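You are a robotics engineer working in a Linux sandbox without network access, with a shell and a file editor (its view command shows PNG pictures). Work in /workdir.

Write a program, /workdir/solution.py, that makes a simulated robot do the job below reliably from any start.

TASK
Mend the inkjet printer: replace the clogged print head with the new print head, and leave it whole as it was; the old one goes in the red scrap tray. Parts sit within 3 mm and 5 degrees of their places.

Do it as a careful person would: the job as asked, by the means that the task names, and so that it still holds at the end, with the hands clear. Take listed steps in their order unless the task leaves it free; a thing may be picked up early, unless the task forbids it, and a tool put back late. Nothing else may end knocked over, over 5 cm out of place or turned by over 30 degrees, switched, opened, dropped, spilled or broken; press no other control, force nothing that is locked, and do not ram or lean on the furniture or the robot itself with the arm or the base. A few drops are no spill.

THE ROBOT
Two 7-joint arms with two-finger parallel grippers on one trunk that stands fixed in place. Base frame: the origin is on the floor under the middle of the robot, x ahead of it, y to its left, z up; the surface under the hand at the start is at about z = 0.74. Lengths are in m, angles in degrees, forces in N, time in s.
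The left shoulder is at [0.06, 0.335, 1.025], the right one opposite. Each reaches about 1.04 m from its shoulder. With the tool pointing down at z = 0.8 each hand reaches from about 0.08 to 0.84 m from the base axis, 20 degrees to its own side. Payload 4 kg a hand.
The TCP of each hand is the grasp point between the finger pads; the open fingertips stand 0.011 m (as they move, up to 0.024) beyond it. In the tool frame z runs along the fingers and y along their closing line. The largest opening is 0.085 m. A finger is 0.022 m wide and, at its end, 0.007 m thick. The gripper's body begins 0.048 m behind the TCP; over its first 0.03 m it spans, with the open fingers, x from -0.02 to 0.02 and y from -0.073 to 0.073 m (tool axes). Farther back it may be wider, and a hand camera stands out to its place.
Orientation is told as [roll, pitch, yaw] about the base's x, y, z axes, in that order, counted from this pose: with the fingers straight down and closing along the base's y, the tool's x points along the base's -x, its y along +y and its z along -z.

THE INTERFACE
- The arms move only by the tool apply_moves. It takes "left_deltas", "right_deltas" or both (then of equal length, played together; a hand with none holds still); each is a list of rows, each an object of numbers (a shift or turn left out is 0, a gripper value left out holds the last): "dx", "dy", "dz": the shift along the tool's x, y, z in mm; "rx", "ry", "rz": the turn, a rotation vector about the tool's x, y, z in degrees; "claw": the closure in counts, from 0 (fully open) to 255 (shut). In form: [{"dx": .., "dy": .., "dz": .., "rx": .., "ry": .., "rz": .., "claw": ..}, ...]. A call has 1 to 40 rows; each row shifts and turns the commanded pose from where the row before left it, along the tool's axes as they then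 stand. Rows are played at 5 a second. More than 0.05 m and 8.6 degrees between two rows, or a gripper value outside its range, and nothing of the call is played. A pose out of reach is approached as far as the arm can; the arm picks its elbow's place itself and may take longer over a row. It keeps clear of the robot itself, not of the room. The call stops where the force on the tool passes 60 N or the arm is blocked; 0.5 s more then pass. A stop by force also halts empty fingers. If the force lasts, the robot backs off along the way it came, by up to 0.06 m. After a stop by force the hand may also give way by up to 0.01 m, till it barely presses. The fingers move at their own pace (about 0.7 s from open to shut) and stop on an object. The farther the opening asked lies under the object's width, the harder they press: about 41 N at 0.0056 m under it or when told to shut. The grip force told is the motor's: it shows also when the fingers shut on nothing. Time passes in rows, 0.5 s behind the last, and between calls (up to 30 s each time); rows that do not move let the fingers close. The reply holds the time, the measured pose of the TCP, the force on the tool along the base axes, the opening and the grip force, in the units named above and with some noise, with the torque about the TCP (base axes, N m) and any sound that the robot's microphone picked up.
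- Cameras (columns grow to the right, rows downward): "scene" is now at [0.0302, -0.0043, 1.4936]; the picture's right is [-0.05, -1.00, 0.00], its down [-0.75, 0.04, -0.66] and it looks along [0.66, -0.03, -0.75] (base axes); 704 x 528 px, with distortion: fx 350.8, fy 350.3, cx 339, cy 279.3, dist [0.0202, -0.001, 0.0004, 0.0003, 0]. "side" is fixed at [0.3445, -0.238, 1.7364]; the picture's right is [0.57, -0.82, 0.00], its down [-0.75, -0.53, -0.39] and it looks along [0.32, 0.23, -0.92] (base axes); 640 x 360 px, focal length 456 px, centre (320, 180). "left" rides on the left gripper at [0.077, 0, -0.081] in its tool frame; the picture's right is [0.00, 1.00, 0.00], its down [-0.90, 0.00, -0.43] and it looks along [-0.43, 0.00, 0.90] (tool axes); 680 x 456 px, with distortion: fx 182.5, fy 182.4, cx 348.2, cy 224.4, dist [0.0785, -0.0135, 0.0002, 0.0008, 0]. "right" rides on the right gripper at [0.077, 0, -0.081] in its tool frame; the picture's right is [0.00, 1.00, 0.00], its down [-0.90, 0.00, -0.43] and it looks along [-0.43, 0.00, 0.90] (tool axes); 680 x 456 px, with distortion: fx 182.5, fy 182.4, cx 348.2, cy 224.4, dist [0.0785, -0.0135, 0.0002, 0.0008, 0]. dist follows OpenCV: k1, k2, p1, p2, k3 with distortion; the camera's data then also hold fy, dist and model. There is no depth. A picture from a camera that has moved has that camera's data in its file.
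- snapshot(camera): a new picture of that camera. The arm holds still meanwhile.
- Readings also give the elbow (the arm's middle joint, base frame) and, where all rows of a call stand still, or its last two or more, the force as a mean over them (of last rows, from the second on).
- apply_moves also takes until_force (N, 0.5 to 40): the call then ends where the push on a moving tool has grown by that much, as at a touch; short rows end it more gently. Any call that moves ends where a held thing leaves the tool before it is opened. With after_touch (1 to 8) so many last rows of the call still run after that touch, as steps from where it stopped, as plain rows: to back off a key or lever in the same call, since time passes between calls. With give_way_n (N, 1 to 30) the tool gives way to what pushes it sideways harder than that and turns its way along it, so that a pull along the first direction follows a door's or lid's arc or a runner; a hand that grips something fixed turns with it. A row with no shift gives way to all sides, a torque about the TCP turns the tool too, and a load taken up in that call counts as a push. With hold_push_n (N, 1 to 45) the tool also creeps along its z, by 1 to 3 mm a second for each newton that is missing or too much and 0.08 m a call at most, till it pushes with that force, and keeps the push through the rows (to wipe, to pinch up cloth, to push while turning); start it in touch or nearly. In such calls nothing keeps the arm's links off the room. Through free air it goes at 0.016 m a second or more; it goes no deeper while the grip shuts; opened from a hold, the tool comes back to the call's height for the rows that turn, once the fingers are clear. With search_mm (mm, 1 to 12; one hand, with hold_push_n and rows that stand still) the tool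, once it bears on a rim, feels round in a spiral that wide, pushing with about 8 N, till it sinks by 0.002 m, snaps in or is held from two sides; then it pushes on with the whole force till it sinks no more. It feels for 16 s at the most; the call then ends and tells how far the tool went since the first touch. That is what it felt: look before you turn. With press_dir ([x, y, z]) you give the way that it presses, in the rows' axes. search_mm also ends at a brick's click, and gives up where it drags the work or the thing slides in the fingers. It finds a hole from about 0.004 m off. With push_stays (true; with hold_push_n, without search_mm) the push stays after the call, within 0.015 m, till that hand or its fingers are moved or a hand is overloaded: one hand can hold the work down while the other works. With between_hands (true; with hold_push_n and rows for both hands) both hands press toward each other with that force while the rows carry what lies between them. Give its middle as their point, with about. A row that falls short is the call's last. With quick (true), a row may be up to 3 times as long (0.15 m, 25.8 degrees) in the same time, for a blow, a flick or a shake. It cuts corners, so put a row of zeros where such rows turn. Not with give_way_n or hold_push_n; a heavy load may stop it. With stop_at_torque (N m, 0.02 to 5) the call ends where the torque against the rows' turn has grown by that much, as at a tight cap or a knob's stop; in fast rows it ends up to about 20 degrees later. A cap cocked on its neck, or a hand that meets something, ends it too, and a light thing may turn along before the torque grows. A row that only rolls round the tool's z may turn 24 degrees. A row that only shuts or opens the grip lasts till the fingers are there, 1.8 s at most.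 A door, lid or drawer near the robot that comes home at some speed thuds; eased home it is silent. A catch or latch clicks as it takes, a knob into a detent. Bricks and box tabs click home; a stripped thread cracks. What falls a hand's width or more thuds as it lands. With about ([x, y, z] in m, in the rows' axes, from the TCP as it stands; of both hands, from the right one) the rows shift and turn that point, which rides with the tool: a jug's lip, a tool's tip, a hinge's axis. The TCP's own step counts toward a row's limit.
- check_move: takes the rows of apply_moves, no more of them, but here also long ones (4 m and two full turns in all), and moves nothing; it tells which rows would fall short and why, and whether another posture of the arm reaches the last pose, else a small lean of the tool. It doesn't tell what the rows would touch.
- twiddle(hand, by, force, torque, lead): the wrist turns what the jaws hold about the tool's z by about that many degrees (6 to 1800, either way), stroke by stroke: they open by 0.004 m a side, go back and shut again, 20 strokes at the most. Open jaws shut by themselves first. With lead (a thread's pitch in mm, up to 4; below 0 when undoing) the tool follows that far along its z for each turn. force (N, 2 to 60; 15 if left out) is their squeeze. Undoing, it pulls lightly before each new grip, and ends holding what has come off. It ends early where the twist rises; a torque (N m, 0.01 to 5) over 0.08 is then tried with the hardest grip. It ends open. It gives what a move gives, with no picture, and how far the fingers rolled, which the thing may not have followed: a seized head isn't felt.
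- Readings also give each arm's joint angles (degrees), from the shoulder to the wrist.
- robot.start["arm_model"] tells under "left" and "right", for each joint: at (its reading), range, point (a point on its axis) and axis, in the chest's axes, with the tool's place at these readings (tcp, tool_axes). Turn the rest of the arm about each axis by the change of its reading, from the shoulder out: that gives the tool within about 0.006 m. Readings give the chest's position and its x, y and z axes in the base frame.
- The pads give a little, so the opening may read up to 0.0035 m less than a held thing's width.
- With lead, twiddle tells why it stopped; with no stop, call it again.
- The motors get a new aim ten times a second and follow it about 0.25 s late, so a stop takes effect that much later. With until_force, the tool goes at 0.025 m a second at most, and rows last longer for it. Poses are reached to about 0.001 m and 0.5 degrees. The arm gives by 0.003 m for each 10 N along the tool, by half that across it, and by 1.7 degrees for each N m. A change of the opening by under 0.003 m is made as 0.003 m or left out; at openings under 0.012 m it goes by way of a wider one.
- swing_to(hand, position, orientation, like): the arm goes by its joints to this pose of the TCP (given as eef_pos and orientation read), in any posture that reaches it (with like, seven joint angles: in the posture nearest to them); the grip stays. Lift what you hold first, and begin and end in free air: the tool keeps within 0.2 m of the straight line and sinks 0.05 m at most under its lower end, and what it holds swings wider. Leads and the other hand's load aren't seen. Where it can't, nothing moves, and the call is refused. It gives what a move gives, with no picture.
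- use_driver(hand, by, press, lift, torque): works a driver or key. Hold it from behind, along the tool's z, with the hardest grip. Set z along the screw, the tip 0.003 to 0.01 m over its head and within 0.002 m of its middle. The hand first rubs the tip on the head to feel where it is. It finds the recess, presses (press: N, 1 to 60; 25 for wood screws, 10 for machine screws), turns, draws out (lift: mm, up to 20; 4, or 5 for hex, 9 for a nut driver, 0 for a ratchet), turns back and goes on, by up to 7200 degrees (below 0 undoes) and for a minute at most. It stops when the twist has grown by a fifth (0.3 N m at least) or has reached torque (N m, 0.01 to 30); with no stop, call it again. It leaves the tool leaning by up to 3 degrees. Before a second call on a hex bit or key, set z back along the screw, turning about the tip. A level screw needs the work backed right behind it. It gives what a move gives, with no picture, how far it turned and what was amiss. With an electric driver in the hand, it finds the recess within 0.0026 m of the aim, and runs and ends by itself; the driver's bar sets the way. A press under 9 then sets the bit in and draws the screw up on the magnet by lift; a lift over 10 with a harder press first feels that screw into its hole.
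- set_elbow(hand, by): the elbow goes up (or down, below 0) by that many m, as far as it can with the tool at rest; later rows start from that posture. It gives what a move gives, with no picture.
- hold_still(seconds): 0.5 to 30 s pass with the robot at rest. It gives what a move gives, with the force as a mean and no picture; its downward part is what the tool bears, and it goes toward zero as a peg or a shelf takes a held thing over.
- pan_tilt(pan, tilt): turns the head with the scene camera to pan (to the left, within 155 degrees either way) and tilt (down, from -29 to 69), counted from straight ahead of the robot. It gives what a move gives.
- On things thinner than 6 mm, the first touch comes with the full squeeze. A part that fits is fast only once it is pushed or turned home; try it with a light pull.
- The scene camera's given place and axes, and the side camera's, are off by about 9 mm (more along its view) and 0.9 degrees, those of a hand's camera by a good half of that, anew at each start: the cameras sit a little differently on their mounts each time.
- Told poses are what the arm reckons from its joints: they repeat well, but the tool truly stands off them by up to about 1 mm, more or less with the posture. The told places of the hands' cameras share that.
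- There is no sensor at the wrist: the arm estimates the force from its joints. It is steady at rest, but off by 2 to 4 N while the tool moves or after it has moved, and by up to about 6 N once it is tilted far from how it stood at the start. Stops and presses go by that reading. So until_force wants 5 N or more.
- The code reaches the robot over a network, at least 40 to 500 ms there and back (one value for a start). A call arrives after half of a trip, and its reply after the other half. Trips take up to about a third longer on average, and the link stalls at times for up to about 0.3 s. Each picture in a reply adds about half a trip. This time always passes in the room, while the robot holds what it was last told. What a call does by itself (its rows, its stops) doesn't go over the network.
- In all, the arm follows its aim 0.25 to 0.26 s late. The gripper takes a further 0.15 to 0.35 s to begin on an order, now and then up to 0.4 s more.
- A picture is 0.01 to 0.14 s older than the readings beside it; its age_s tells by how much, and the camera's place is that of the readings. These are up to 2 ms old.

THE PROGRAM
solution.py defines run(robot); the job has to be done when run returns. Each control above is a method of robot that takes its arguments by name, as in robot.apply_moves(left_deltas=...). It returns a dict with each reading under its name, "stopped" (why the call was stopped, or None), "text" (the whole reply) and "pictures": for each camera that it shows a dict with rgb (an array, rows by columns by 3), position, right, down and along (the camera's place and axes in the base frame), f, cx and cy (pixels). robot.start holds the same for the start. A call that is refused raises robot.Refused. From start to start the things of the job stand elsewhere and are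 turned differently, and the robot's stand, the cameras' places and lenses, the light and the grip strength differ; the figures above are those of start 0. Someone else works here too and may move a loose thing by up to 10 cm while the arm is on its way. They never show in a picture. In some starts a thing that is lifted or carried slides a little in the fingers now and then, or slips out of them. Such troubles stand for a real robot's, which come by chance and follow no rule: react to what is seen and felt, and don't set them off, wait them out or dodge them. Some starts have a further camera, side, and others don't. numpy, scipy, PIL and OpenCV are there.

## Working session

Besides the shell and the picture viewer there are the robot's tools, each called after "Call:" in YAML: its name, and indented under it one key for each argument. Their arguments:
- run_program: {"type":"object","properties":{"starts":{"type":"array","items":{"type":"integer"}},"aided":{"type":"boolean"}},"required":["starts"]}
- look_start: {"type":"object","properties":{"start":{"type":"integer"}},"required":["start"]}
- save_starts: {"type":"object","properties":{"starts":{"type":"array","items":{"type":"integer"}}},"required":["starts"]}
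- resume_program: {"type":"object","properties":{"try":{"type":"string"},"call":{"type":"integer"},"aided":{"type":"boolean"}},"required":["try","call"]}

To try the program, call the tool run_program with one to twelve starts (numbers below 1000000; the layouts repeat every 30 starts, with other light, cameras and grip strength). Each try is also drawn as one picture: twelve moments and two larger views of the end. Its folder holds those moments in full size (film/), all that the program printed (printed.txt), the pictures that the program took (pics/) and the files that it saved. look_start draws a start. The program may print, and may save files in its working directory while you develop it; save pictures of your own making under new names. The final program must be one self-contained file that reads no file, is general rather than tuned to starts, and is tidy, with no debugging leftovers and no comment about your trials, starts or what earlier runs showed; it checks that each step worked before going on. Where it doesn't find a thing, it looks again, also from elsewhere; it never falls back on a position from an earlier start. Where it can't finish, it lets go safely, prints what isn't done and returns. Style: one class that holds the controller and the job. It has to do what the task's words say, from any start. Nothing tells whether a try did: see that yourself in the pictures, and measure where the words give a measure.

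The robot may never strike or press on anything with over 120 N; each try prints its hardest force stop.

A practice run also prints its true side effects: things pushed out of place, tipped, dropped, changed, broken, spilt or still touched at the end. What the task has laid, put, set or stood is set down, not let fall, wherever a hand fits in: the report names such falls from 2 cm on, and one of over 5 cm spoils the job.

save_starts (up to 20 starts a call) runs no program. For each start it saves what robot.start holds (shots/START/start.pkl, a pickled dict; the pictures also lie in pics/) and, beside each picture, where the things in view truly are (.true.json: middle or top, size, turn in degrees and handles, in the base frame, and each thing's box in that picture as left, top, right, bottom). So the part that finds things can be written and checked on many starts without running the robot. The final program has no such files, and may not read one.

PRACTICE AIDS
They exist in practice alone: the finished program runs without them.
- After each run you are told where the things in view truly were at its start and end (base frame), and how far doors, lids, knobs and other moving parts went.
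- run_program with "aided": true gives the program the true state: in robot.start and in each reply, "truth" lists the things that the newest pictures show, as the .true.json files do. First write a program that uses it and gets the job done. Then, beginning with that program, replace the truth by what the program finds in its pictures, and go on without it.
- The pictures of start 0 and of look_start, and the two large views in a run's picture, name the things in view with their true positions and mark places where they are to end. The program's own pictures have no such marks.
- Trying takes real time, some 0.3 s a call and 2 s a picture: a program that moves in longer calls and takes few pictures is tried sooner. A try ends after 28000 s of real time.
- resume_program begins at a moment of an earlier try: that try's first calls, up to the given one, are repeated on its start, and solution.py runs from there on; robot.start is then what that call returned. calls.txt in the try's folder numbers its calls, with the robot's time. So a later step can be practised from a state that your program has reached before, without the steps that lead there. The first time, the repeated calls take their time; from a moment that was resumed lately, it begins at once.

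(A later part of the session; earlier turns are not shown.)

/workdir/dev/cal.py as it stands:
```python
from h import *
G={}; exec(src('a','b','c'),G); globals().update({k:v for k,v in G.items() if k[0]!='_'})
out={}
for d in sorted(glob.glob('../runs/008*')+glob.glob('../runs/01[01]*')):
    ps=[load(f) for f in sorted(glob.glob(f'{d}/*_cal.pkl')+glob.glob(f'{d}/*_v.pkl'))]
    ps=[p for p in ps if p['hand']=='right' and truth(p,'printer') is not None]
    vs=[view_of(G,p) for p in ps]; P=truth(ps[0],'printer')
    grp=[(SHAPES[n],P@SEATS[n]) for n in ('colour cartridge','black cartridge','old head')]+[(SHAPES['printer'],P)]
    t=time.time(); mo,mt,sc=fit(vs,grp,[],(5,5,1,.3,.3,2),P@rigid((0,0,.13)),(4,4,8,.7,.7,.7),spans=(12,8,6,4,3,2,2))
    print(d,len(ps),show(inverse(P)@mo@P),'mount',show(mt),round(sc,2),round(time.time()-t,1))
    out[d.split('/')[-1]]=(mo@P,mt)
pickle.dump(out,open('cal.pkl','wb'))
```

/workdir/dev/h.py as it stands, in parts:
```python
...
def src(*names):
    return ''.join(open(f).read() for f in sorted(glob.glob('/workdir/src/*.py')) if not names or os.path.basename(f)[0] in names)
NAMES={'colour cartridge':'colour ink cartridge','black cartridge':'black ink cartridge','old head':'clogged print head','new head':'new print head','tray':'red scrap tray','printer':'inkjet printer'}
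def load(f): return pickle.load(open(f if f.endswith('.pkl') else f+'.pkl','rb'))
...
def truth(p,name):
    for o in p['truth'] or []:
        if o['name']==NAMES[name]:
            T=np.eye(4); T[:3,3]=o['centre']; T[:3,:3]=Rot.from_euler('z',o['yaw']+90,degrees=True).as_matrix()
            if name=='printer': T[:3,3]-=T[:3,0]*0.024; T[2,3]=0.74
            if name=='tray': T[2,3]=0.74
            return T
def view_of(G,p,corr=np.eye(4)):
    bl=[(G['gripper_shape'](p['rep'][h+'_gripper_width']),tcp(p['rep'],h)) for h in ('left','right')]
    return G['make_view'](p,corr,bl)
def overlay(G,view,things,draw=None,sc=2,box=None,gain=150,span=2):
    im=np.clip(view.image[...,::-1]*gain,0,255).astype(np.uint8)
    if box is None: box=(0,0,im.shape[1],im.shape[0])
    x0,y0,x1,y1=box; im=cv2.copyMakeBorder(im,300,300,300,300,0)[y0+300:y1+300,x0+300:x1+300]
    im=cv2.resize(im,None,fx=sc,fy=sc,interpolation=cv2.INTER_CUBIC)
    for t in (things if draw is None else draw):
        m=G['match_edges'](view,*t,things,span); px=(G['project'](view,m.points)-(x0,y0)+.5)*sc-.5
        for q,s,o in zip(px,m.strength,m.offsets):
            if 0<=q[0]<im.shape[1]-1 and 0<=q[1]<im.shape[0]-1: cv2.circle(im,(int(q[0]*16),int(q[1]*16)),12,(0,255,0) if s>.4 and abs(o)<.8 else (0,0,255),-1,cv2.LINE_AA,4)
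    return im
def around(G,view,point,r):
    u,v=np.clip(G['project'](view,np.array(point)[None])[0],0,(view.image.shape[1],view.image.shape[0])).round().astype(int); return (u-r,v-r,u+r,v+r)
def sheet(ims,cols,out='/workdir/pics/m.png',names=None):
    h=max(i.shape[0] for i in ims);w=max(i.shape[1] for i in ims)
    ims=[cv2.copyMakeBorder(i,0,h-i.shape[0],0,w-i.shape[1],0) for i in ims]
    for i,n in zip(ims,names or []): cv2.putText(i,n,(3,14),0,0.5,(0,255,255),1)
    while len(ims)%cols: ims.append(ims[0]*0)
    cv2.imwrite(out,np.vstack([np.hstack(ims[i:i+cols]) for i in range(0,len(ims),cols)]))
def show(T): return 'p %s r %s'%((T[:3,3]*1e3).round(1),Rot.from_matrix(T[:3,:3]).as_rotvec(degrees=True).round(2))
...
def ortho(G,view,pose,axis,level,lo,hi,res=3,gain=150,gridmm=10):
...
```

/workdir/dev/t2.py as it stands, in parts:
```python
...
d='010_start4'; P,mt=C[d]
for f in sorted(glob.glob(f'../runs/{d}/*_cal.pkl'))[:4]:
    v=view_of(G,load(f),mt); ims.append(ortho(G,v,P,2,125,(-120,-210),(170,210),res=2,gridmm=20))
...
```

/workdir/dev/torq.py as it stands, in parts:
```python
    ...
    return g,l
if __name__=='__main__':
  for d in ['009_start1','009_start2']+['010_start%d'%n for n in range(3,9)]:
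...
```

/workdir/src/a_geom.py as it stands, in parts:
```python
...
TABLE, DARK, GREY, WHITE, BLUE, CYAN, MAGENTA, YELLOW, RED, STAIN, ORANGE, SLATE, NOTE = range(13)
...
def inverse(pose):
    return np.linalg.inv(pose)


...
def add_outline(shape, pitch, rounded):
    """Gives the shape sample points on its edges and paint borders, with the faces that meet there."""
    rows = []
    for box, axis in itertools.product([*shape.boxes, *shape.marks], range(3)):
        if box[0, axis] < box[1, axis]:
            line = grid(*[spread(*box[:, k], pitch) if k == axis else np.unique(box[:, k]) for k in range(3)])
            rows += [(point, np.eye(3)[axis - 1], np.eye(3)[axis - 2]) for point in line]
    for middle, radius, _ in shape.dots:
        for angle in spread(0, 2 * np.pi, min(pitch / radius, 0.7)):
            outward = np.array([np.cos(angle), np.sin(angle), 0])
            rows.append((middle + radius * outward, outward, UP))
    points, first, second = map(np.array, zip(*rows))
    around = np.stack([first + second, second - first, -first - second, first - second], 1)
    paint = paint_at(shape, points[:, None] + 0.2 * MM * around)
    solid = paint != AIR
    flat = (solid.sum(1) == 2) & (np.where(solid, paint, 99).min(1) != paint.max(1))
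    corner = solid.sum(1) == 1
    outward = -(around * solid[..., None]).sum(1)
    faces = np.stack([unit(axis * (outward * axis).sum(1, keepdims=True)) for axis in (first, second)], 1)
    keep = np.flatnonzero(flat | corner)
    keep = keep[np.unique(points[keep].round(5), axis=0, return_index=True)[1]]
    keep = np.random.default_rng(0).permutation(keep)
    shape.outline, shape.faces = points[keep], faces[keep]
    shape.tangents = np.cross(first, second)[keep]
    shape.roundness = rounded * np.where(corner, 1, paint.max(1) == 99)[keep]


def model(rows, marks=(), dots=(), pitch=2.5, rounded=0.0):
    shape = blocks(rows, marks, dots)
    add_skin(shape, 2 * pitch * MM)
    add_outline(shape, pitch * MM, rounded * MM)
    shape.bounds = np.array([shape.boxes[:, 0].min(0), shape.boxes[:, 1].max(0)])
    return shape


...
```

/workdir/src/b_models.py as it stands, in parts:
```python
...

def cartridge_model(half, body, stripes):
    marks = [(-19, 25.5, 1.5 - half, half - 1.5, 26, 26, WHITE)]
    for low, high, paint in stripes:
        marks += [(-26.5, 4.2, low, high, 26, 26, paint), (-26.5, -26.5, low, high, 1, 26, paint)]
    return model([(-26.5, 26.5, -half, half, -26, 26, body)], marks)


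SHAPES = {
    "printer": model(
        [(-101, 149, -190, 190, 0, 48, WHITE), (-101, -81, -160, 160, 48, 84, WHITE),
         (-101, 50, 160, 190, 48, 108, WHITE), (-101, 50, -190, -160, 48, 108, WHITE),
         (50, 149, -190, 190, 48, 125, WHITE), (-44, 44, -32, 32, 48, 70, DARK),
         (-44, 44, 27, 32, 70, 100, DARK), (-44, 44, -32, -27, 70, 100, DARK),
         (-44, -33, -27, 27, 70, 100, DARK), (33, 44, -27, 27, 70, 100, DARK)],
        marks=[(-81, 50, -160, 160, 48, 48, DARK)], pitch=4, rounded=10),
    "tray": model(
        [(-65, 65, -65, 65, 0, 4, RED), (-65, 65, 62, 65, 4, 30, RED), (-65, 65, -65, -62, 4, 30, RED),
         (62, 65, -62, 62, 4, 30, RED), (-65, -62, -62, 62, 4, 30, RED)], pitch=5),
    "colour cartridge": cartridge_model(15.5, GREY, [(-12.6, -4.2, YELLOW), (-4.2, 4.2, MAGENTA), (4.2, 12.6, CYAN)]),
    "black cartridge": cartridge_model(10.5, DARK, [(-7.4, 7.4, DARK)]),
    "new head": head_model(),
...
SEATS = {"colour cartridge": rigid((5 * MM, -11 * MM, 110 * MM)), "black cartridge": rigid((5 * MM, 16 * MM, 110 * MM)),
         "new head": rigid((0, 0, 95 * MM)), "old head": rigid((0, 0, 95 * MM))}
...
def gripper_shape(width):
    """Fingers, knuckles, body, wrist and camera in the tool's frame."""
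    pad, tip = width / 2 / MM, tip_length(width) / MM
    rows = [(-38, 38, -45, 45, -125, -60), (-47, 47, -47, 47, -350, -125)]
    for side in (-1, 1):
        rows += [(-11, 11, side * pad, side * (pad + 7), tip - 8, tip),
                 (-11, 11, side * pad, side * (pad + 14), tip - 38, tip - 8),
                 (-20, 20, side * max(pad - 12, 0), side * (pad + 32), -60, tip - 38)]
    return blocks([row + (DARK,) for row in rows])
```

View /workdir/pics/m.png

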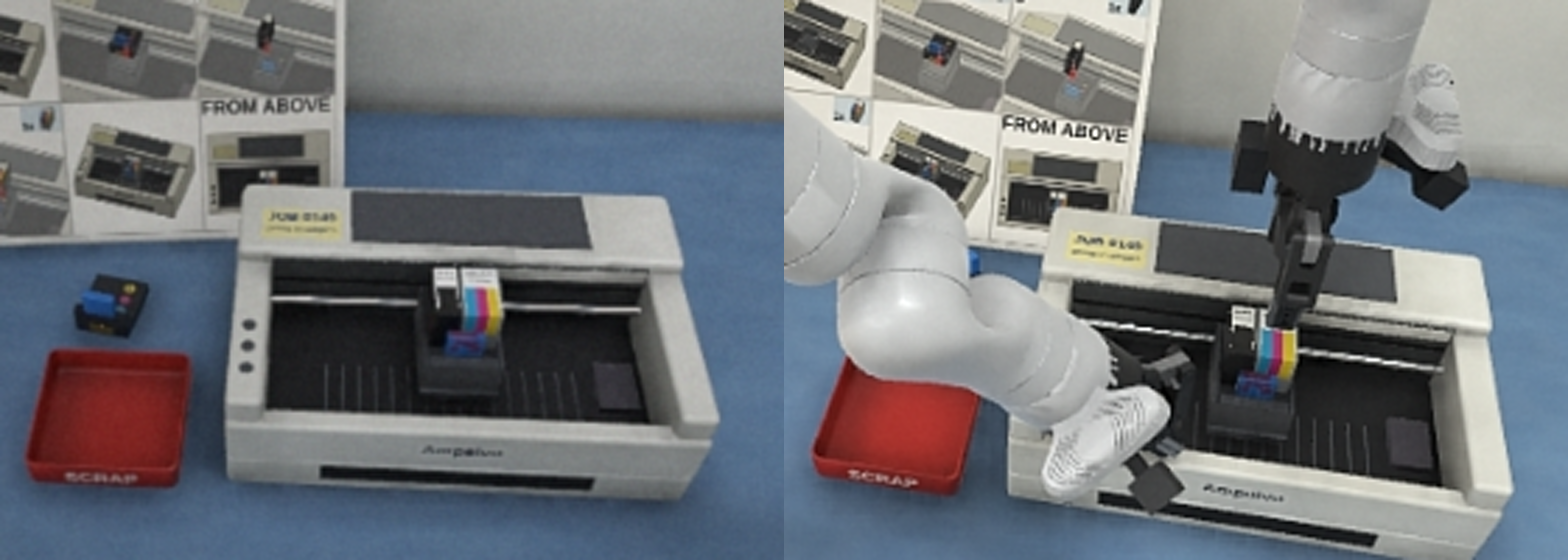

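```bash
cd /workdir; python3 - <<'EOF'
s=open('/workdir/src/b_models.py').read()
a=s.index('    "printer": model('); b=s.index('    "tray": model(')
s=s[:a]+'''    "printer": model(
        [(-100, 148, -189, 189, 0, 48, WHITE), (-100, -82, -160, 160, 48, 83, WHITE),
         (-99, 58, 160, 188, 48, 107, WHITE), (-99, 58, -188, -160, 48, 107, WHITE),
         (58, 146, -187, 187, 48, 121, WHITE), (52, 58, -160, 160, 48, 107, DARK), (71, 136, -111, 90, 121, 125, SLATE),
         (-82, 52, -160, 160, 48, 49, DARK), (-44, 44, -32, 32, 49, 70, DARK),
         (-44, 44, 27, 32, 70, 100, DARK), (-44, 44, -32, -27, 70, 100, DARK),
         (-44, -33, -27, 27, 70, 100, DARK), (33, 44, -27, 27, 70, 100, DARK)],
        marks=[(75, 110, 99, 168, 121, 121, NOTE), (-100, -100, -112, 112, 8, 26, DARK)],
        dots=[(x, 173, 107, 5.5, SLATE) for x in (-61, -38, -15)], pitch=4, rounded=10),
'''+s[b:]
s=s.replace('''    rows = [(-38, 38, -45, 45, -125, -60), (-47, 47, -47, 47, -350, -125)]
''','''    rows = [(-38, 38, -45, 45, -125, -60), (-47, 47, -47, 47, -350, -125), (-60, -38, -20, 20, -125, -75),
            (55, 102, -20, 20, -125, -70), (40, 85, -48, 48, -175, -125)]
''')
open('/workdir/src/b_models.py','w').write(s)
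s=open('/workdir/src/a_geom.py').read()
s=s.replace('''    shape.roundness = rounded * np.where(corner, 1, paint.max(1) == 99)[keep]
''','''    shape.roundness = rounded * (corner & (paint.max(1) == shape.paints[0]))[keep]
''')
open('/workdir/src/a_geom.py','w').write(s)
EOF
cd dev; sed -i 's/(4,4,8,.7,.7,.7)/(4,4,10,.7,.7,.7)/' cal.py; cat > lines.py <<'EOF'
from h import *
def lines(G,obs,shape,span=4,minn=40):
    """obs: list of (view,pose,things). Triangulates the offset of each model line."""
    acc={}
    key={}
    for p,t in zip(shape.outline,shape.tangents):
        k=None
        for j,(m,r,_) in enumerate(shape.dots):
            if abs(np.linalg.norm(p-m)-r)<1e-5: k=('dot',j,tuple((m*1e3).round(1)),r*1e3)
        if k is None:
            ax=int(np.argmax(abs(t))); k=('xyz'[ax],)+tuple(float(round(p[a]*1e3,1)) for a in range(3) if a!=ax)
        key[tuple((p*1e4).round().astype(int))]=k
    for v,P,things in obs:
        m=G['match_edges'](v,shape,P,things,span)
        if not len(m.points): continue
        loc=G['place'](np.linalg.inv(P),m.points); px=G['project'](v,m.points)
        J=np.stack([((G['project'](v,m.points+1e-3*P[:3,a])-px)*m.across).sum(1) for a in range(3)],1)
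        for p,j,o,s in zip(loc,J,m.offsets,m.strength):
            k=key.get(tuple((p*1e4).round().astype(int)))
            if k is None: continue
            if k[0]=='dot': j=np.r_[j,j@((p*1e3-k[2])/k[3])]
            else: j=np.delete(j,'xyz'.index(k[0]))
            acc.setdefault(k,[]).append((j,o,s))
    for k in sorted(acc,key=str):
        J,o,s=map(np.array,zip(*acc[k]))
        if len(o)<minn: continue
        x=np.zeros(J.shape[1])
        for w in (3,2,1,1,.7,.7):
            W=s**2/(1+((o-J@x)/w)**2)**2; A=J.T*W@J+np.eye(len(x))*0.3; x=np.linalg.solve(A,J.T*W@o)
        print(k[0],np.round(np.hstack(k[1:]),1),'n',len(o),'off',x.round(1),'sd',(np.sqrt(np.diag(np.linalg.inv(A)))*2).round(1),'inl %.2f str %.2f'%(((abs(o-J@x)<.8)&(s>.4)).mean(),s.mean()))
if __name__=='__main__':
    G={}; exec(src('a','b','c'),G); globals().update({k:v for k,v in G.items() if k[0]!='_'})
    C=load('cal'); obs=[]
    for d,(P,mt) in C.items():
        for f in sorted(glob.glob(f'../runs/{d}/*_cal.pkl')+glob.glob(f'../runs/{d}/*_v.pkl')):
            p=load(f)
            if p['hand']!='right': continue
            obs.append((view_of(G,p,mt),P,[(SHAPES[n],P@SEATS[n]) for n in ('colour cartridge','black cartridge','old head')]+[(SHAPES['printer'],P)]))
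    for n in sys.argv[2:]:
        print(n); lines(G,[(v,P@SEATS.get(n,np.eye(4)),t) for v,P,t in obs],SHAPES[n],int(sys.argv[1]))
EOF
python3 lines.py 5 printer
```

```text
printer
dot [  0.  -61.  173.  107.    5.5] n 272 off [ 1.3 -0.1  1.1  0.2] sd [0.5 0.7 0.8 0.2] inl 0.70 str 0.98
dot [  1.  -38.  173.  107.    5.5] n 251 off [ 1.  -0.4  1.2  0.2] sd [0.4 0.7 0.8 0.2] inl 0.74 str 0.99
dot [  2.  -15.  173.  107.    5.5] n 236 off [ 0.6 -0.4  1.1  0.2] sd [0.3 0.8 0.9 0.2] inl 0.77 str 0.98
x [-111.  125.] n 368 off [-0.2 -0.1] sd [0.2 0.3] inl 0.90 str 0.99
x [-160.  107.] n 62 off [ 0.7 -0.5] sd [2.  2.6] inl 0.13 str 0.33
x [-187.  121.] n 229 off [1.9 0.6] sd [0.4 0.4] inl 0.58 str 0.98
x [-188.  107.] n 1089 off [2.2 1.5] sd [0.2 0.2] inl 0.73 str 0.98
x [-27. 100.] n 277 off [ 0.5 -2. ] sd [0.2 1.2] inl 0.83 str 0.80
x [160. 107.] n 95 off [-0.5 -0.7] sd [2.6 2.5] inl 0.17 str 0.35
x [168. 121.] n 245 off [-0.5 -0.3] sd [1.7 1.6] inl 0.51 str 0.69
x [187. 121.] n 491 off [ 0.4 -3.4] sd [1.5 1.1] inl 0.43 str 0.71
x [188. 107.] n 1040 off [-2.  -0.4] sd [0.9 0.8] inl 0.51 str 0.94
x [ 90. 125.] n 469 off [ 1.2 -2.5] sd [0.1 0.3] inl 0.96 str 0.98
x [ 99. 121.] n 307 off [ 0.3 -0.7] sd [0.3 0.7] inl 0.75 str 0.63
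y [-100.    0.] n 80 off [0.1 0.1] sd [2.  3.1] inl 0.99 str 0.91
y [-100.   26.] n 56 off [1.7 1.2] sd [2.1 3. ] inl 1.00 str 1.00
y [-100.    8.] n 56 off [0.8 0.5] sd [2.  3.1] inl 1.00 str 0.86
y [-100.   83.] n 3088 off [-0.2 -1.2] sd [0.2 0.3] inl 0.81 str 1.00
y [-82.  83.] n 270 off [ 1.1 -3.9] sd [0.2 0.3] inl 0.74 str 0.99
y [-99. 107.] n 438 off [ 3.9 -1.6] sd [0.6 0.9] inl 0.55 str 0.76
y [110. 121.] n 398 off [ 2.2 -4.1] sd [0.4 0.9] inl 0.38 str 0.73
y [136. 125.] n 1303 off [ 1.3 -2. ] sd [0.2 0.3] inl 0.65 str 0.99
y [146. 121.] n 1879 off [ 0.7 -3. ] sd [0.3 0.3] inl 0.47 str 0.87
y [ 33. 100.] n 154 off [-0.4  0.8] sd [0.3 2.4] inl 0.77 str 0.70
y [ 52. 107.] n 227 off [ 1.1 -0. ] sd [0.9 3.5] inl 0.05 str 0.39
y [ 58. 121.] n 621 off [-1.2 -5.5] sd [0.1 1.3] inl 0.59 str 0.81
y [ 71. 125.] n 352 off [ 0.9 -4.4] sd [0.1 1.1] inl 0.86 str 0.86
y [ 75. 121.] n 559 off [ 0.7 -0.1] sd [0.3 1. ] inl 0.80 str 0.65
z [ -99. -160.] n 198 off [-0.5 -3.6] sd [0.9 1.1] inl 0.19 str 0.72
z [-99. 160.] n 197 off [0.4 3.3] sd [0.8 1.1] inl 0.25 str 0.54
```

```bash
cd /workdir; python3 - <<'EOF'
s=open('/workdir/src/b_models.py').read()
a=s.index('    "printer": model('); b=s.index('    "tray": model(')
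s=s[:a]+'''    "printer": model(
        [(-100, 148, -189, 189, 0, 48, WHITE), (-100, -81, -160, 160, 48, 82, WHITE),
         (-98, 58, 160, 186, 48, 108, WHITE), (-98, 58, -186, -160, 48, 108, WHITE),
         (58, 145, -186, 186, 48, 120, WHITE), (52, 58, -160, 160, 48, 107, DARK), (72, 137, -111, 91, 120, 122.5, SLATE),
         (-81, 52, -160, 160, 48, 49, DARK), (-44, 44, -32, 32, 49, 70, DARK),
         (-44, 44, 27, 32, 70, 100, DARK), (-44, 44, -32, -27, 70, 100, DARK),
         (-44, -33, -27, 27, 70, 100, DARK), (33, 44, -27, 27, 70, 100, DARK)],
        marks=[(76, 111, 99, 168, 120, 120, NOTE), (-100, -100, -112, 112, 8, 26, DARK)],
        dots=[(x, 173, 108, 5.7, SLATE) for x in (-60, -37, -14)], pitch=4, rounded=10),
'''+s[b:]
open('/workdir/src/b_models.py','w').write(s)
EOF
cd dev; python3 cal.py; python3 lines.py 3 printer 'colour cartridge' 'black cartridge'
```

```text
../runs/008_start0 16 p [ 0.1 -1.3  2. ] r [ 0.06 -0.36  0.13] mount p [ 0.   0.3 -8.3] r [-0.32 -0.07  0.23] 0.75 2.9
../runs/010_start3 4 p [1.  0.1 0.1] r [ 0.11 -0.5   0.5 ] mount p [-0.5 -1.3  9.2] r [-0.32 -0.14 -0.14] 0.76 0.7
../runs/010_start4 4 p [ 0.5  0.8 -0.1] r [ 0.21 -0.4   0.24] mount p [4.3 6.5 2.4] r [-0.2   0.05 -0.61] 0.73 0.7
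../runs/010_start5 4 p [0.3 0.5 0.1] r [ 0.26 -0.54  0.45] mount p [3.8 0.5 8.4] r [ 0.2  -0.33 -0.81] 0.78 0.8
../runs/010_start6 4 p [1.8 2.6 0.3] r [ 0.42 -0.72  0.42] mount p [ 4.4 -4.8  6.2] r [-0.08  0.72 -0.11] 0.79 0.8
../runs/010_start7 4 p [ 0.8 -0.   0. ] r [ 0.19 -0.68  0.32] mount p [ 3.6 -3.5  4. ] r [-0.03  0.04  0.06] 0.78 0.8
../runs/010_start8 4 p [ 0.4  1.4 -0.1] r [ 0.21 -0.38  0.29] mount p [ -2.9  -0.6 -18.9] r [ 0.2  -0.05 -0.11] 0.78 0.8
../runs/011_start18 4 p [2.  0.5 2.3] r [ 0.19 -0.65  0.6 ] mount p [ 0.   1.4 -6.6] r [-0.62  0.64 -0.12] 0.78 0.8
printer
dot [  0.  -60.  173.  108.    5.7] n 293 off [0.  0.2 0.2 0.2] sd [0.4 0.5 0.6 0.2] inl 0.95 str 0.99
dot [  1.  -37.  173.  108.    5.7] n 269 off [-0.2 -0.   0.2  0.1] sd [0.3 0.6 0.7 0.2] inl 0.97 str 1.00
dot [  2.  -14.  173.  108.    5.7] n 221 off [-0.6  0.1 -0.1  0.1] sd [0.3 0.8 0.8 0.2] inl 0.96 str 0.98
x [-111.   122.5] n 369 off [-0.3  0.3] sd [0.2 0.3] inl 0.94 str 0.99
x [-186.  108.] n 1123 off [-1.3 -1.8] sd [0.2 0.2] inl 0.85 str 0.97
x [-186.  120.] n 230 off [-0.7 -1.3] sd [0.4 0.4] inl 0.81 str 0.94
x [-27. 100.] n 276 off [ 0.4 -2.4] sd [0.2 1.3] inl 0.84 str 0.80
x [168. 120.] n 244 off [0.5 0. ] sd [1.6 1.5] inl 0.82 str 0.66
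x [186. 108.] n 1047 off [ 0.1 -1.7] sd [0.4 0.4] inl 0.86 str 0.95
x [186. 120.] n 470 off [-0.  -2.1] sd [1.  0.8] inl 0.64 str 0.72
x [ 91.  122.5] n 473 off [ 0.  -0.1] sd [0.1 0.3] inl 0.99 str 0.98
x [ 99. 120.] n 307 off [0.1 0.4] sd [0.3 0.6] inl 0.87 str 0.62
y [-100.    0.] n 80 off [-0.1 -0.1] sd [2.  3.1] inl 0.99 str 0.91
y [-100.   26.] n 56 off [1.5 1. ] sd [2.1 3. ] inl 1.00 str 1.00
y [-100.    8.] n 56 off [0.7 0.4] sd [2.  3.1] inl 1.00 str 0.87
y [-100.   82.] n 3086 off [ 0.  -0.2] sd [0.2 0.3] inl 0.94 str 1.00
y [-81.  82.] n 271 off [ 0.4 -3.4] sd [0.2 0.4] inl 0.69 str 0.93
y [-98. 108.] n 368 off [ 3.7 -1.7] sd [1.1 1.6] inl 0.29 str 0.35
y [111. 120.] n 381 off [ 0.5 -0.6] sd [0.4 1.1] inl 0.72 str 0.65
y [137.  122.5] n 1406 off [ 0.3 -0.3] sd [0.2 0.2] inl 0.96 str 0.99
y [145. 120.] n 1886 off [ 0.9 -2.3] sd [0.2 0.3] inl 0.78 str 0.86
y [ 33. 100.] n 149 off [-0.4  0.6] sd [0.3 2.4] inl 0.75 str 0.67
y [ 52. 107.] n 230 off [ 0.6 -0.4] sd [1.  3.4] inl 0.03 str 0.23
y [ 58. 120.] n 628 off [-1.1 -4.8] sd [0.1 1.2] inl 0.63 str 0.76
y [ 72.  122.5] n 1157 off [-0.3 -1.1] sd [0.1 0.6] inl 0.96 str 0.88
y [ 76. 120.] n 558 off [-0.1 -0.4] sd [0.2 0.7] inl 0.81 str 0.65
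z [ -98. -160.] n 197 off [-0.7 -1.8] sd [0.9 1. ] inl 0.18 str 0.51
z [-98. 160.] n 198 off [0.2 1.5] sd [1.  1.2] inl 0.21 str 0.44
z [ 58. 186.] n 40 off [ 2.8 -0.1] sd [1.1 2.2] inl 0.62 str 0.85
colour cartridge
x [-12.6  26. ] n 504 off [ 0.1 -0.1] sd [0.1 0.4] inl 0.95 str 0.76
x [-14.  26.] n 756 off [-1.3 -0.1] sd [0.1 0.3] inl 0.80 str 0.98
x [-15.5  26. ] n 573 off [ 0.1 -0.3] sd [0.1 0.4] inl 0.98 str 1.00
x [-4.2 26. ] n 505 off [-0.1  0.1] sd [0.1 0.4] inl 1.00 str 0.72
x [12.6 26. ] n 510 off [-0.2 -0.1] sd [0.1 0.3] inl 0.84 str 0.82
x [14. 26.] n 759 off [ 1.2 -0.3] sd [0.1 0.2] inl 0.88 str 1.00
x [15.5 26. ] n 699 off [-0.3 -0.3] sd [0.1 0.4] inl 0.98 str 0.99
x [ 4.2 26. ] n 507 off [0. 0.] sd [0.1 0.4] inl 0.99 str 0.66
y [-19.  26.] n 85 off [ 0.5 -0.4] sd [0.6 1.1] inl 0.45 str 0.42
y [-26.5  26. ] n 810 off [-0.1 -0.8] sd [0.2 0.6] inl 0.82 str 0.75
y [25.5 26. ] n 462 off [ 1.2 -0.4] sd [0.1 0.5] inl 0.73 str 0.99
y [26.5 26. ] n 312 off [ 0.3 -0.7] sd [0.2 0.7] inl 0.85 str 1.00
y [ 4.2 26. ] n 378 off [ 0.  -0.7] sd [0.1 0.5] inl 0.97 str 0.93
z [-26.5 -15.5] n 215 off [0.2 0. ] sd [0.3 0.4] inl 0.86 str 0.73
z [ 26.5 -15.5] n 350 off [0.1 0. ] sd [0.2 0.2] inl 0.79 str 0.75
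z [26.5 15.5] n 225 off [ 0.6 -0.5] sd [0.4 0.4] inl 0.80 str 0.75
black cartridge
x [-10.5  26. ] n 243 off [-1.3 -0.5] sd [0.2 0.6] inl 1.00 str 1.00
x [-7.4 26. ] n 383 off [0.2 0.1] sd [0.1 0.3] inl 1.00 str 0.93
x [-9. 26.] n 760 off [-0.1 -0.2] sd [0.1 0.2] inl 1.00 str 0.97
x [ 7.4 26. ] n 387 off [ 0.2 -0.4] sd [0.1 0.3] inl 0.98 str 0.91
x [ 9. 26.] n 766 off [ 0.3 -0.2] sd [0.1 0.2] inl 0.99 str 0.96
y [-19.  26.] n 85 off [ 0.2 -0.7] sd [0.4 1.1] inl 0.81 str 0.65
y [-26.5  26. ] n 226 off [-1.2  0.4] sd [1.4 3.1] inl 0.11 str 0.36
y [25.5 26. ] n 294 off [ 0.  -0.6] sd [0.1 0.5] inl 0.94 str 0.99
y [ 4.2 26. ] n 252 off [-0.1 -0.7] sd [0.1 0.5] inl 0.95 str 0.99
z [-26.5 -10.5] n 44 off [ 0.6 -0.3] sd [0.6 0.7] inl 0.66 str 0.63
z [ 26.5 -10.5] n 80 off [-0.4  0. ] sd [1.1 1.7] inl 0.85 str 0.73
```

```bash
cd /workdir; python3 - <<'EOF'
s=open('/workdir/src/b_models.py').read()
s=s.replace('''def cartridge_model(half, body, stripes):
    marks = [(-19, 25.5, 1.5 - half, half - 1.5, 26, 26, WHITE)]''','''def cartridge_model(half, body, rim, stripes):
    marks = [(-19, 26.5 - rim, rim - half, half - rim, 26, 26, WHITE)]''')
s=s.replace("cartridge_model(15.5, GREY, [","cartridge_model(15.5, GREY, 0, [").replace("cartridge_model(10.5, DARK, [","cartridge_model(10.5, DARK, 1.3, [")
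s=s.replace("(-98, 58, 160, 186, 48, 108, WHITE), (-98, 58, -186, -160, 48, 108, WHITE)","(-97, 58, 160, 186, 48, 108, WHITE), (-97, 58, -186, -160, 48, 108, WHITE)")
open('/workdir/src/b_models.py','w').write(s)
EOF
cd dev; sed -i 's/(5,5,1,.3,.3,2)/(1,1,.5,.02,.02,.02)/' cal.py; python3 cal.py; python3 lines.py 3 printer | egrep 'dot|122.5|99. 120|168. 120|111. 120|76. 120'
```

```text
../runs/008_start0 16 p [-0.4 -1.5  2.1] r [-0.   -0.04  0.02] mount p [-0.1  0.2 -8.1] r [-0.34 -0.04  0.32] 0.75 2.6
../runs/010_start3 4 p [ 0.1 -0.2  0. ] r [ 0.   -0.01  0.  ] mount p [ 0.1 -1.8  9.6] r [-0.45 -0.36  0.34] 0.75 0.7
../runs/010_start4 4 p [-0.2  0.4 -0. ] r [ 0.   -0.01  0.  ] mount p [4.4 6.3 2.8] r [-0.27 -0.02 -0.4 ] 0.77 0.7
../runs/010_start5 4 p [-0.7  0.2  0. ] r [ 0.   -0.01  0.  ] mount p [ 3.4 -0.2  9. ] r [ 0.03 -0.32 -0.38] 0.79 0.8
../runs/010_start6 4 p [0.3 1.9 0.1] r [ 0.01 -0.01  0.  ] mount p [ 3.6 -5.4  6.8] r [-0.27  0.92  0.43] 0.74 0.7
../runs/010_start7 4 p [-0.6 -0.4  0. ] r [ 0. -0. -0.] mount p [ 2.7 -4.1  4.2] r [-0.23  0.29  0.55] 0.78 0.7
../runs/010_start8 4 p [-0.3  1.  -0. ] r [ 0.   -0.01  0.  ] mount p [ -2.8  -1.  -18.7] r [ 0.12 -0.11  0.17] 0.8 0.7
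../runs/011_start18 4 p [0.7 0.1 1.4] r [ 0.   -0.01  0.  ] mount p [ 0.1 -0.4 -5.4] r [-1.    0.54  0.45] 0.74 0.8
dot [  0.  -60.  173.  108.    5.7] n 303 off [ 0.3 -0.6  0.5  0. ] sd [0.4 0.6 0.7 0.2] inl 0.85 str 0.99
dot [  1.  -37.  173.  108.    5.7] n 283 off [-0.1 -0.4  0.3  0.1] sd [0.4 0.7 0.7 0.2] inl 0.88 str 1.00
dot [  2.  -14.  173.  108.    5.7] n 226 off [-0.7 -0.2 -0.   0. ] sd [0.3 0.9 0.8 0.2] inl 0.92 str 1.00
x [-111.   122.5] n 369 off [-0.  1.] sd [0.2 0.4] inl 0.83 str 0.99
x [168. 120.] n 245 off [0.1 0.6] sd [1.8 1.7] inl 0.58 str 0.69
x [ 91.  122.5] n 474 off [-0.   0.4] sd [0.1 0.3] inl 0.99 str 0.98
x [ 99. 120.] n 306 off [0.1 0.7] sd [0.3 0.6] inl 0.87 str 0.60
y [111. 120.] n 387 off [ 0.3 -0.6] sd [0.5 1.2] inl 0.53 str 0.66
y [137.  122.5] n 1415 off [0.1 0.1] sd [0.2 0.3] inl 0.88 str 0.99
y [ 72.  122.5] n 1003 off [-0.5 -0.3] sd [0.1 0.7] inl 0.89 str 0.88
y [ 76. 120.] n 558 off [-0.5  0.9] sd [0.3 1. ] inl 0.78 str 0.65
```

```bash
cd /workdir; sed -i 's/(72, 137, -111, 91, 120, 122.5, SLATE)/(71.5, 137, -111, 91, 120, 123, SLATE)/; s/for x in (-60, -37, -14)/for x in (-59.7, -37.1, -14.5)/; s/(x, 173, 108, 5.7/(x, 172.5, 108, 5.7/' src/b_models.py; cd dev; python3 cal.py >/dev/null
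cat >> h.py <<'EOF'
def dataset(G,pat='*',hand='right'):
    """yields (file, picture, view, {name: pose}) with the true poses of upright things"""
    C=load('/workdir/dev/cal')
    for d,(P,mt) in C.items():
        known={}
        for f in sorted(glob.glob(f'/workdir/runs/{d}/*.pkl')):
            p=load(f)
            for n in NAMES:
                T=truth(p,n)
                if T is not None:
                    o=[o for o in p['truth'] if o['name']==NAMES[n]][0]
                    if o['tilt']<=2: known[n]=T
                    else: known.pop(n,None)
            import fnmatch
            if p['hand']==hand and fnmatch.fnmatch(os.path.basename(f)[3:-4],pat): yield d[4:]+'/'+os.path.basename(f)[:-4],p,view_of(G,p,mt if hand=='right' else np.eye(4)),dict(known)
EOF
cat > t4.py <<'EOF'
from h import *
from lines import lines
G={}; exec(src('a','b','c'),G); globals().update({k:v for k,v in G.items() if k[0]!='_'})
ims=[];nm=[];obs=[]
for n,pats in (('new head',('above_new','at_new','held_new','over_new')),('old head',('above_old','held_old','put_old','laid_old'))):
  for pat in pats:
    k=0
    for f,p,v,K in dataset(G,pat):
        if n not in K: continue
        oth=[(SHAPES[m],T) for m,T in K.items() if m!=n]
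        mo,_,sc=fit([v],[(SHAPES[n],K[n])],oth,(2,2,1,1,1,2),K[n],spans=(4,3,2,2))
        print(f,show(inverse(K[n])@mo@K[n]),round(sc,2)); T=mo@K[n]; obs.append((v,T,oth+[(SHAPES[n],T)]))
        if k==0: ims.append(overlay(G,v,obs[-1][2],[(SHAPES[n],T)],sc=2.8,box=around(G,v,T[:3,3],70))); nm.append(f)
        k+=1
sheet(ims,4,names=nm); lines(G,obs,SHAPES['new head'],3,25)
EOF
python3 t4.py
```

```text
start4/32_above_new p [ 0.1 -0.1 -0.4] r [0.05 0.86 0.23] 0.59
start8/34_above_new p [ 0.5 -0.1 -0.4] r [0.05 0.86 0.67] 0.69
start4/33_at_new p [-0.2 -0.1 -0.5] r [0.15 0.89 0.8 ] 0.6
start8/35_at_new p [ 0.3  0.2 -0.8] r [-0.08  0.87  0.66] 0.66
start4/34_held_new p [ 0.2 -0.5 -0.8] r [0.24 0.65 1.03] 0.58
start8/36_held_new p [ 0.6  1.2 -1.3] r [-0.11  0.64  0.49] 0.71
start4/35_over_new p [-0.5 -1.  -0.1] r [-0.    0.04  0.42] 0.6
start8/37_over_new p [ 0.1 -0.  -0.2] r [0.04 0.28 0.72] 0.63
start3/16_above_old p [ 0.4 -0.7 -0.1] r [0.12 0.23 0.69] 0.7
start4/16_above_old p [ 0.1 -0.5  0. ] r [ 0.08 -0.13  0.19] 0.6
start8/16_above_old p [0.1 0.2 0. ] r [0.11 0.33 0.82] 0.63
start18/39_above_old p [0.9 0.7 0.2] r [0.1  0.03 0.37] 0.67
start3/17_held_old p [ 0.4 -1.4 -0.3] r [0.13 0.59 0.88] 0.63
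start4/17_held_old p [-0.7 -0.7 -0.3] r [0.09 0.54 0.71] 0.55
start8/17_held_old p [-0.  -0.1 -0.3] r [0.04 0.65 0.79] 0.57
start18/40_held_old p [ 0.5  0.1 -0. ] r [0.08 0.21 0.6 ] 0.63
start3/18_put_old p [ 0.2 -1.  -1.1] r [-0.14  0.93  0.92] 0.6
start4/18_put_old p [-0.4 -0.1 -0.5] r [0.16 0.64 1.23] 0.56
start8/18_put_old p [-0.4  0.1 -0.7] r [0.07 1.11 1.52] 0.55
start3/19_laid_old p [ 0.5 -0.1 -0.5] r [-0.05  0.84  0.39] 0.66
start4/19_laid_old p [ 0.5 -0.3 -0.4] r [-0.03  0.66  0.11] 0.6
start8/19_laid_old p [ 0.5  0.  -0.5] r [-0.06  0.66  0.46] 0.68
dot [  0.  -10.  -11.  -11.    4.6] n 264 off [-0.2  0.3 -0.1  0.5] sd [0.5 1.2 2.5 0.2] inl 0.94 str 0.58
dot [  1.    5.  -11.  -11.    4.6] n 264 off [-0.2 -0.  -0.1  0.5] sd [0.8 1.3 2.7 0.3] inl 0.58 str 0.44
dot [  2.   20.  -11.  -11.    4.6] n 264 off [-0.3 -0.1 -0.2  0.6] sd [0.8 1.  2.1 0.2] inl 0.98 str 0.70
dot [  3.  -10.  -11.  -11.    2.4] n 198 off [-0.1  0.1  0.1 -0.2] sd [0.9 1.6 3.1 0.5] inl 0.04 str 0.28
dot [  4.    5.  -11.  -11.    2.4] n 198 off [-0.2 -0.   0.  -0.1] sd [1.  1.5 3.  0.5] inl 0.10 str 0.33
dot [  5.   20.  -11.  -11.    2.4] n 198 off [-0.3 -0.1 -0.1  0.1] sd [1.1 1.3 2.7 0.3] inl 0.71 str 0.48
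dot [  6.    5.   16.  -11.    2.4] n 180 off [-0.  -0.2 -0.1  0.5] sd [0.5 1.2 1.9 0.2] inl 0.98 str 0.91
x [-26.5 -25. ] n 312 off [0.3 0.5] sd [1.  3.1] inl 0.28 str 0.35
x [15. 25.] n 32 off [-0.8 -1.3] sd [2.  2.4] inl 0.47 str 0.66
x [ 26.5 -11. ] n 149 off [-0.  -0.3] sd [1.4 2. ] inl 0.82 str 0.59
y [-22.4   5. ] n 67 off [0.2 0.1] sd [0.5 3.6] inl 0.82 str 0.68
y [-24.  25.] n 97 off [ 0.2 -0.4] sd [0.4 3.3] inl 0.58 str 0.61
y [-32.  25.] n 91 off [-0.1 -0.1] sd [0.3 3.6] inl 0.47 str 0.60
y [-32.   5.] n 65 off [ 0.1 -0.1] sd [0.4 3.6] inl 0.58 str 0.51
y [ 32. -11.] n 248 off [-0.3  0.1] sd [1.1 2.3] inl 0.84 str 0.58
z [-24. -15.] n 89 off [ 0.3 -0.4] sd [0.4 2.6] inl 0.91 str 0.71
z [-32. -15.] n 97 off [-0.   0.2] sd [0.3 3.2] inl 0.54 str 0.53
z [-32.  -26.5] n 140 off [0.1 0. ] sd [0.3 3. ] inl 0.56 str 0.47
z [ 32.  -26.5] n 72 off [-0.3 -0.1] sd [2.3 1.8] inl 0.89 str 0.60
```

View /workdir/pics/m.png

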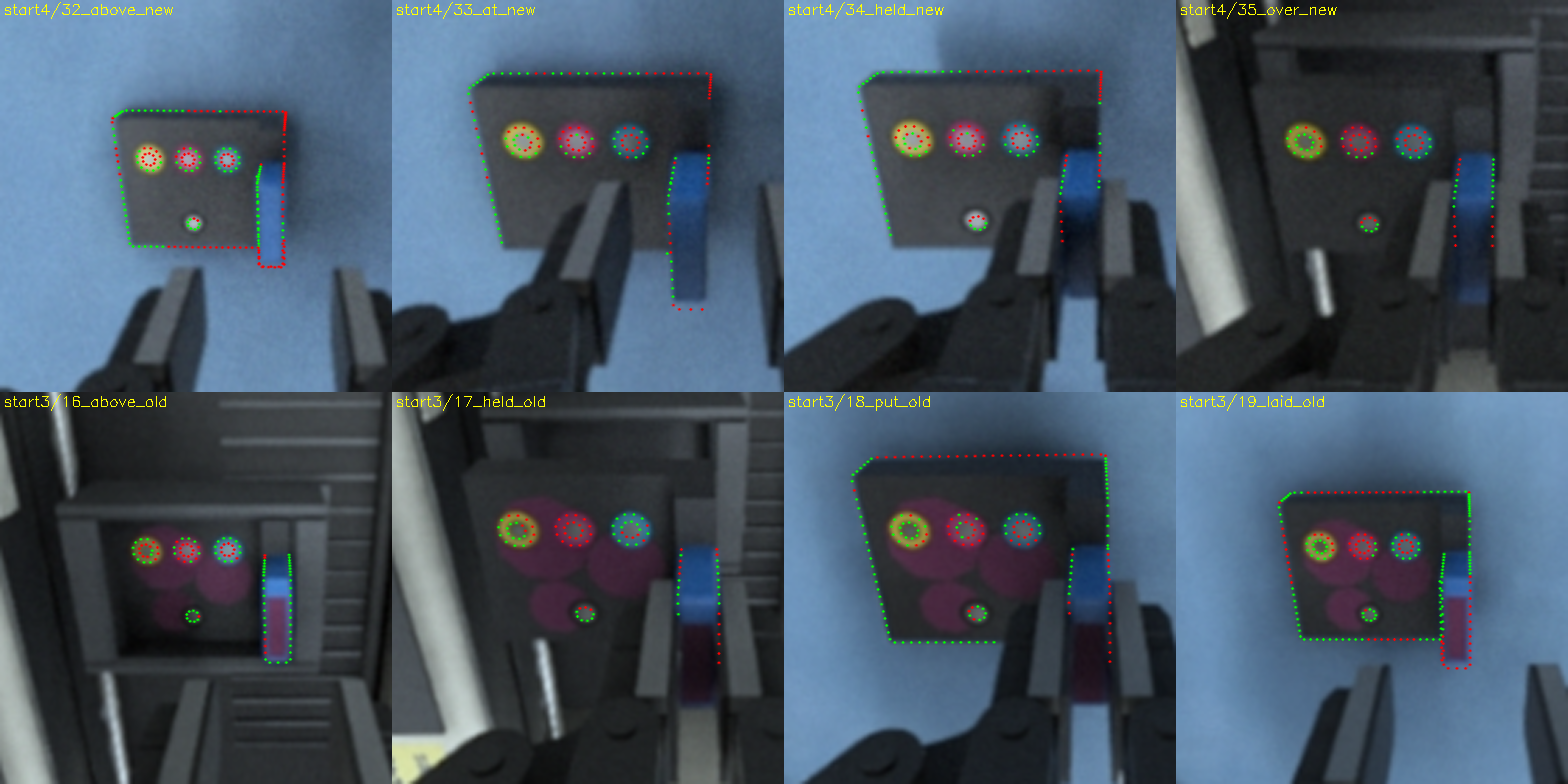

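```bash
cd /workdir/dev; cat > t5.py <<'EOF'
from h import *
G={}; exec(src('a','b','c'),G); globals().update({k:v for k,v in G.items() if k[0]!='_'})
ims=[]
for f,p,v,K in list(dataset(G,'above_old'))[1:]:
    T=K['old head']; ims+= [ortho(G,v,T,2,-11,(-36,-30),(36,30),res=4,gain=260)]
ims+=[ortho(G,v,T,2,24.5,(-36,-30),(36,30),res=4,gain=200)]
for k in (41,42,43,44,45):
    im=cv2.imread(f'../runs/011_start18/{k}_show_old.png'); ims.append(cv2.resize(im[120:330,250:430],None,fx=1.35,fy=1.35))
sheet(ims,5)
EOF
python3 t5.py
```

```text
(no output)
```

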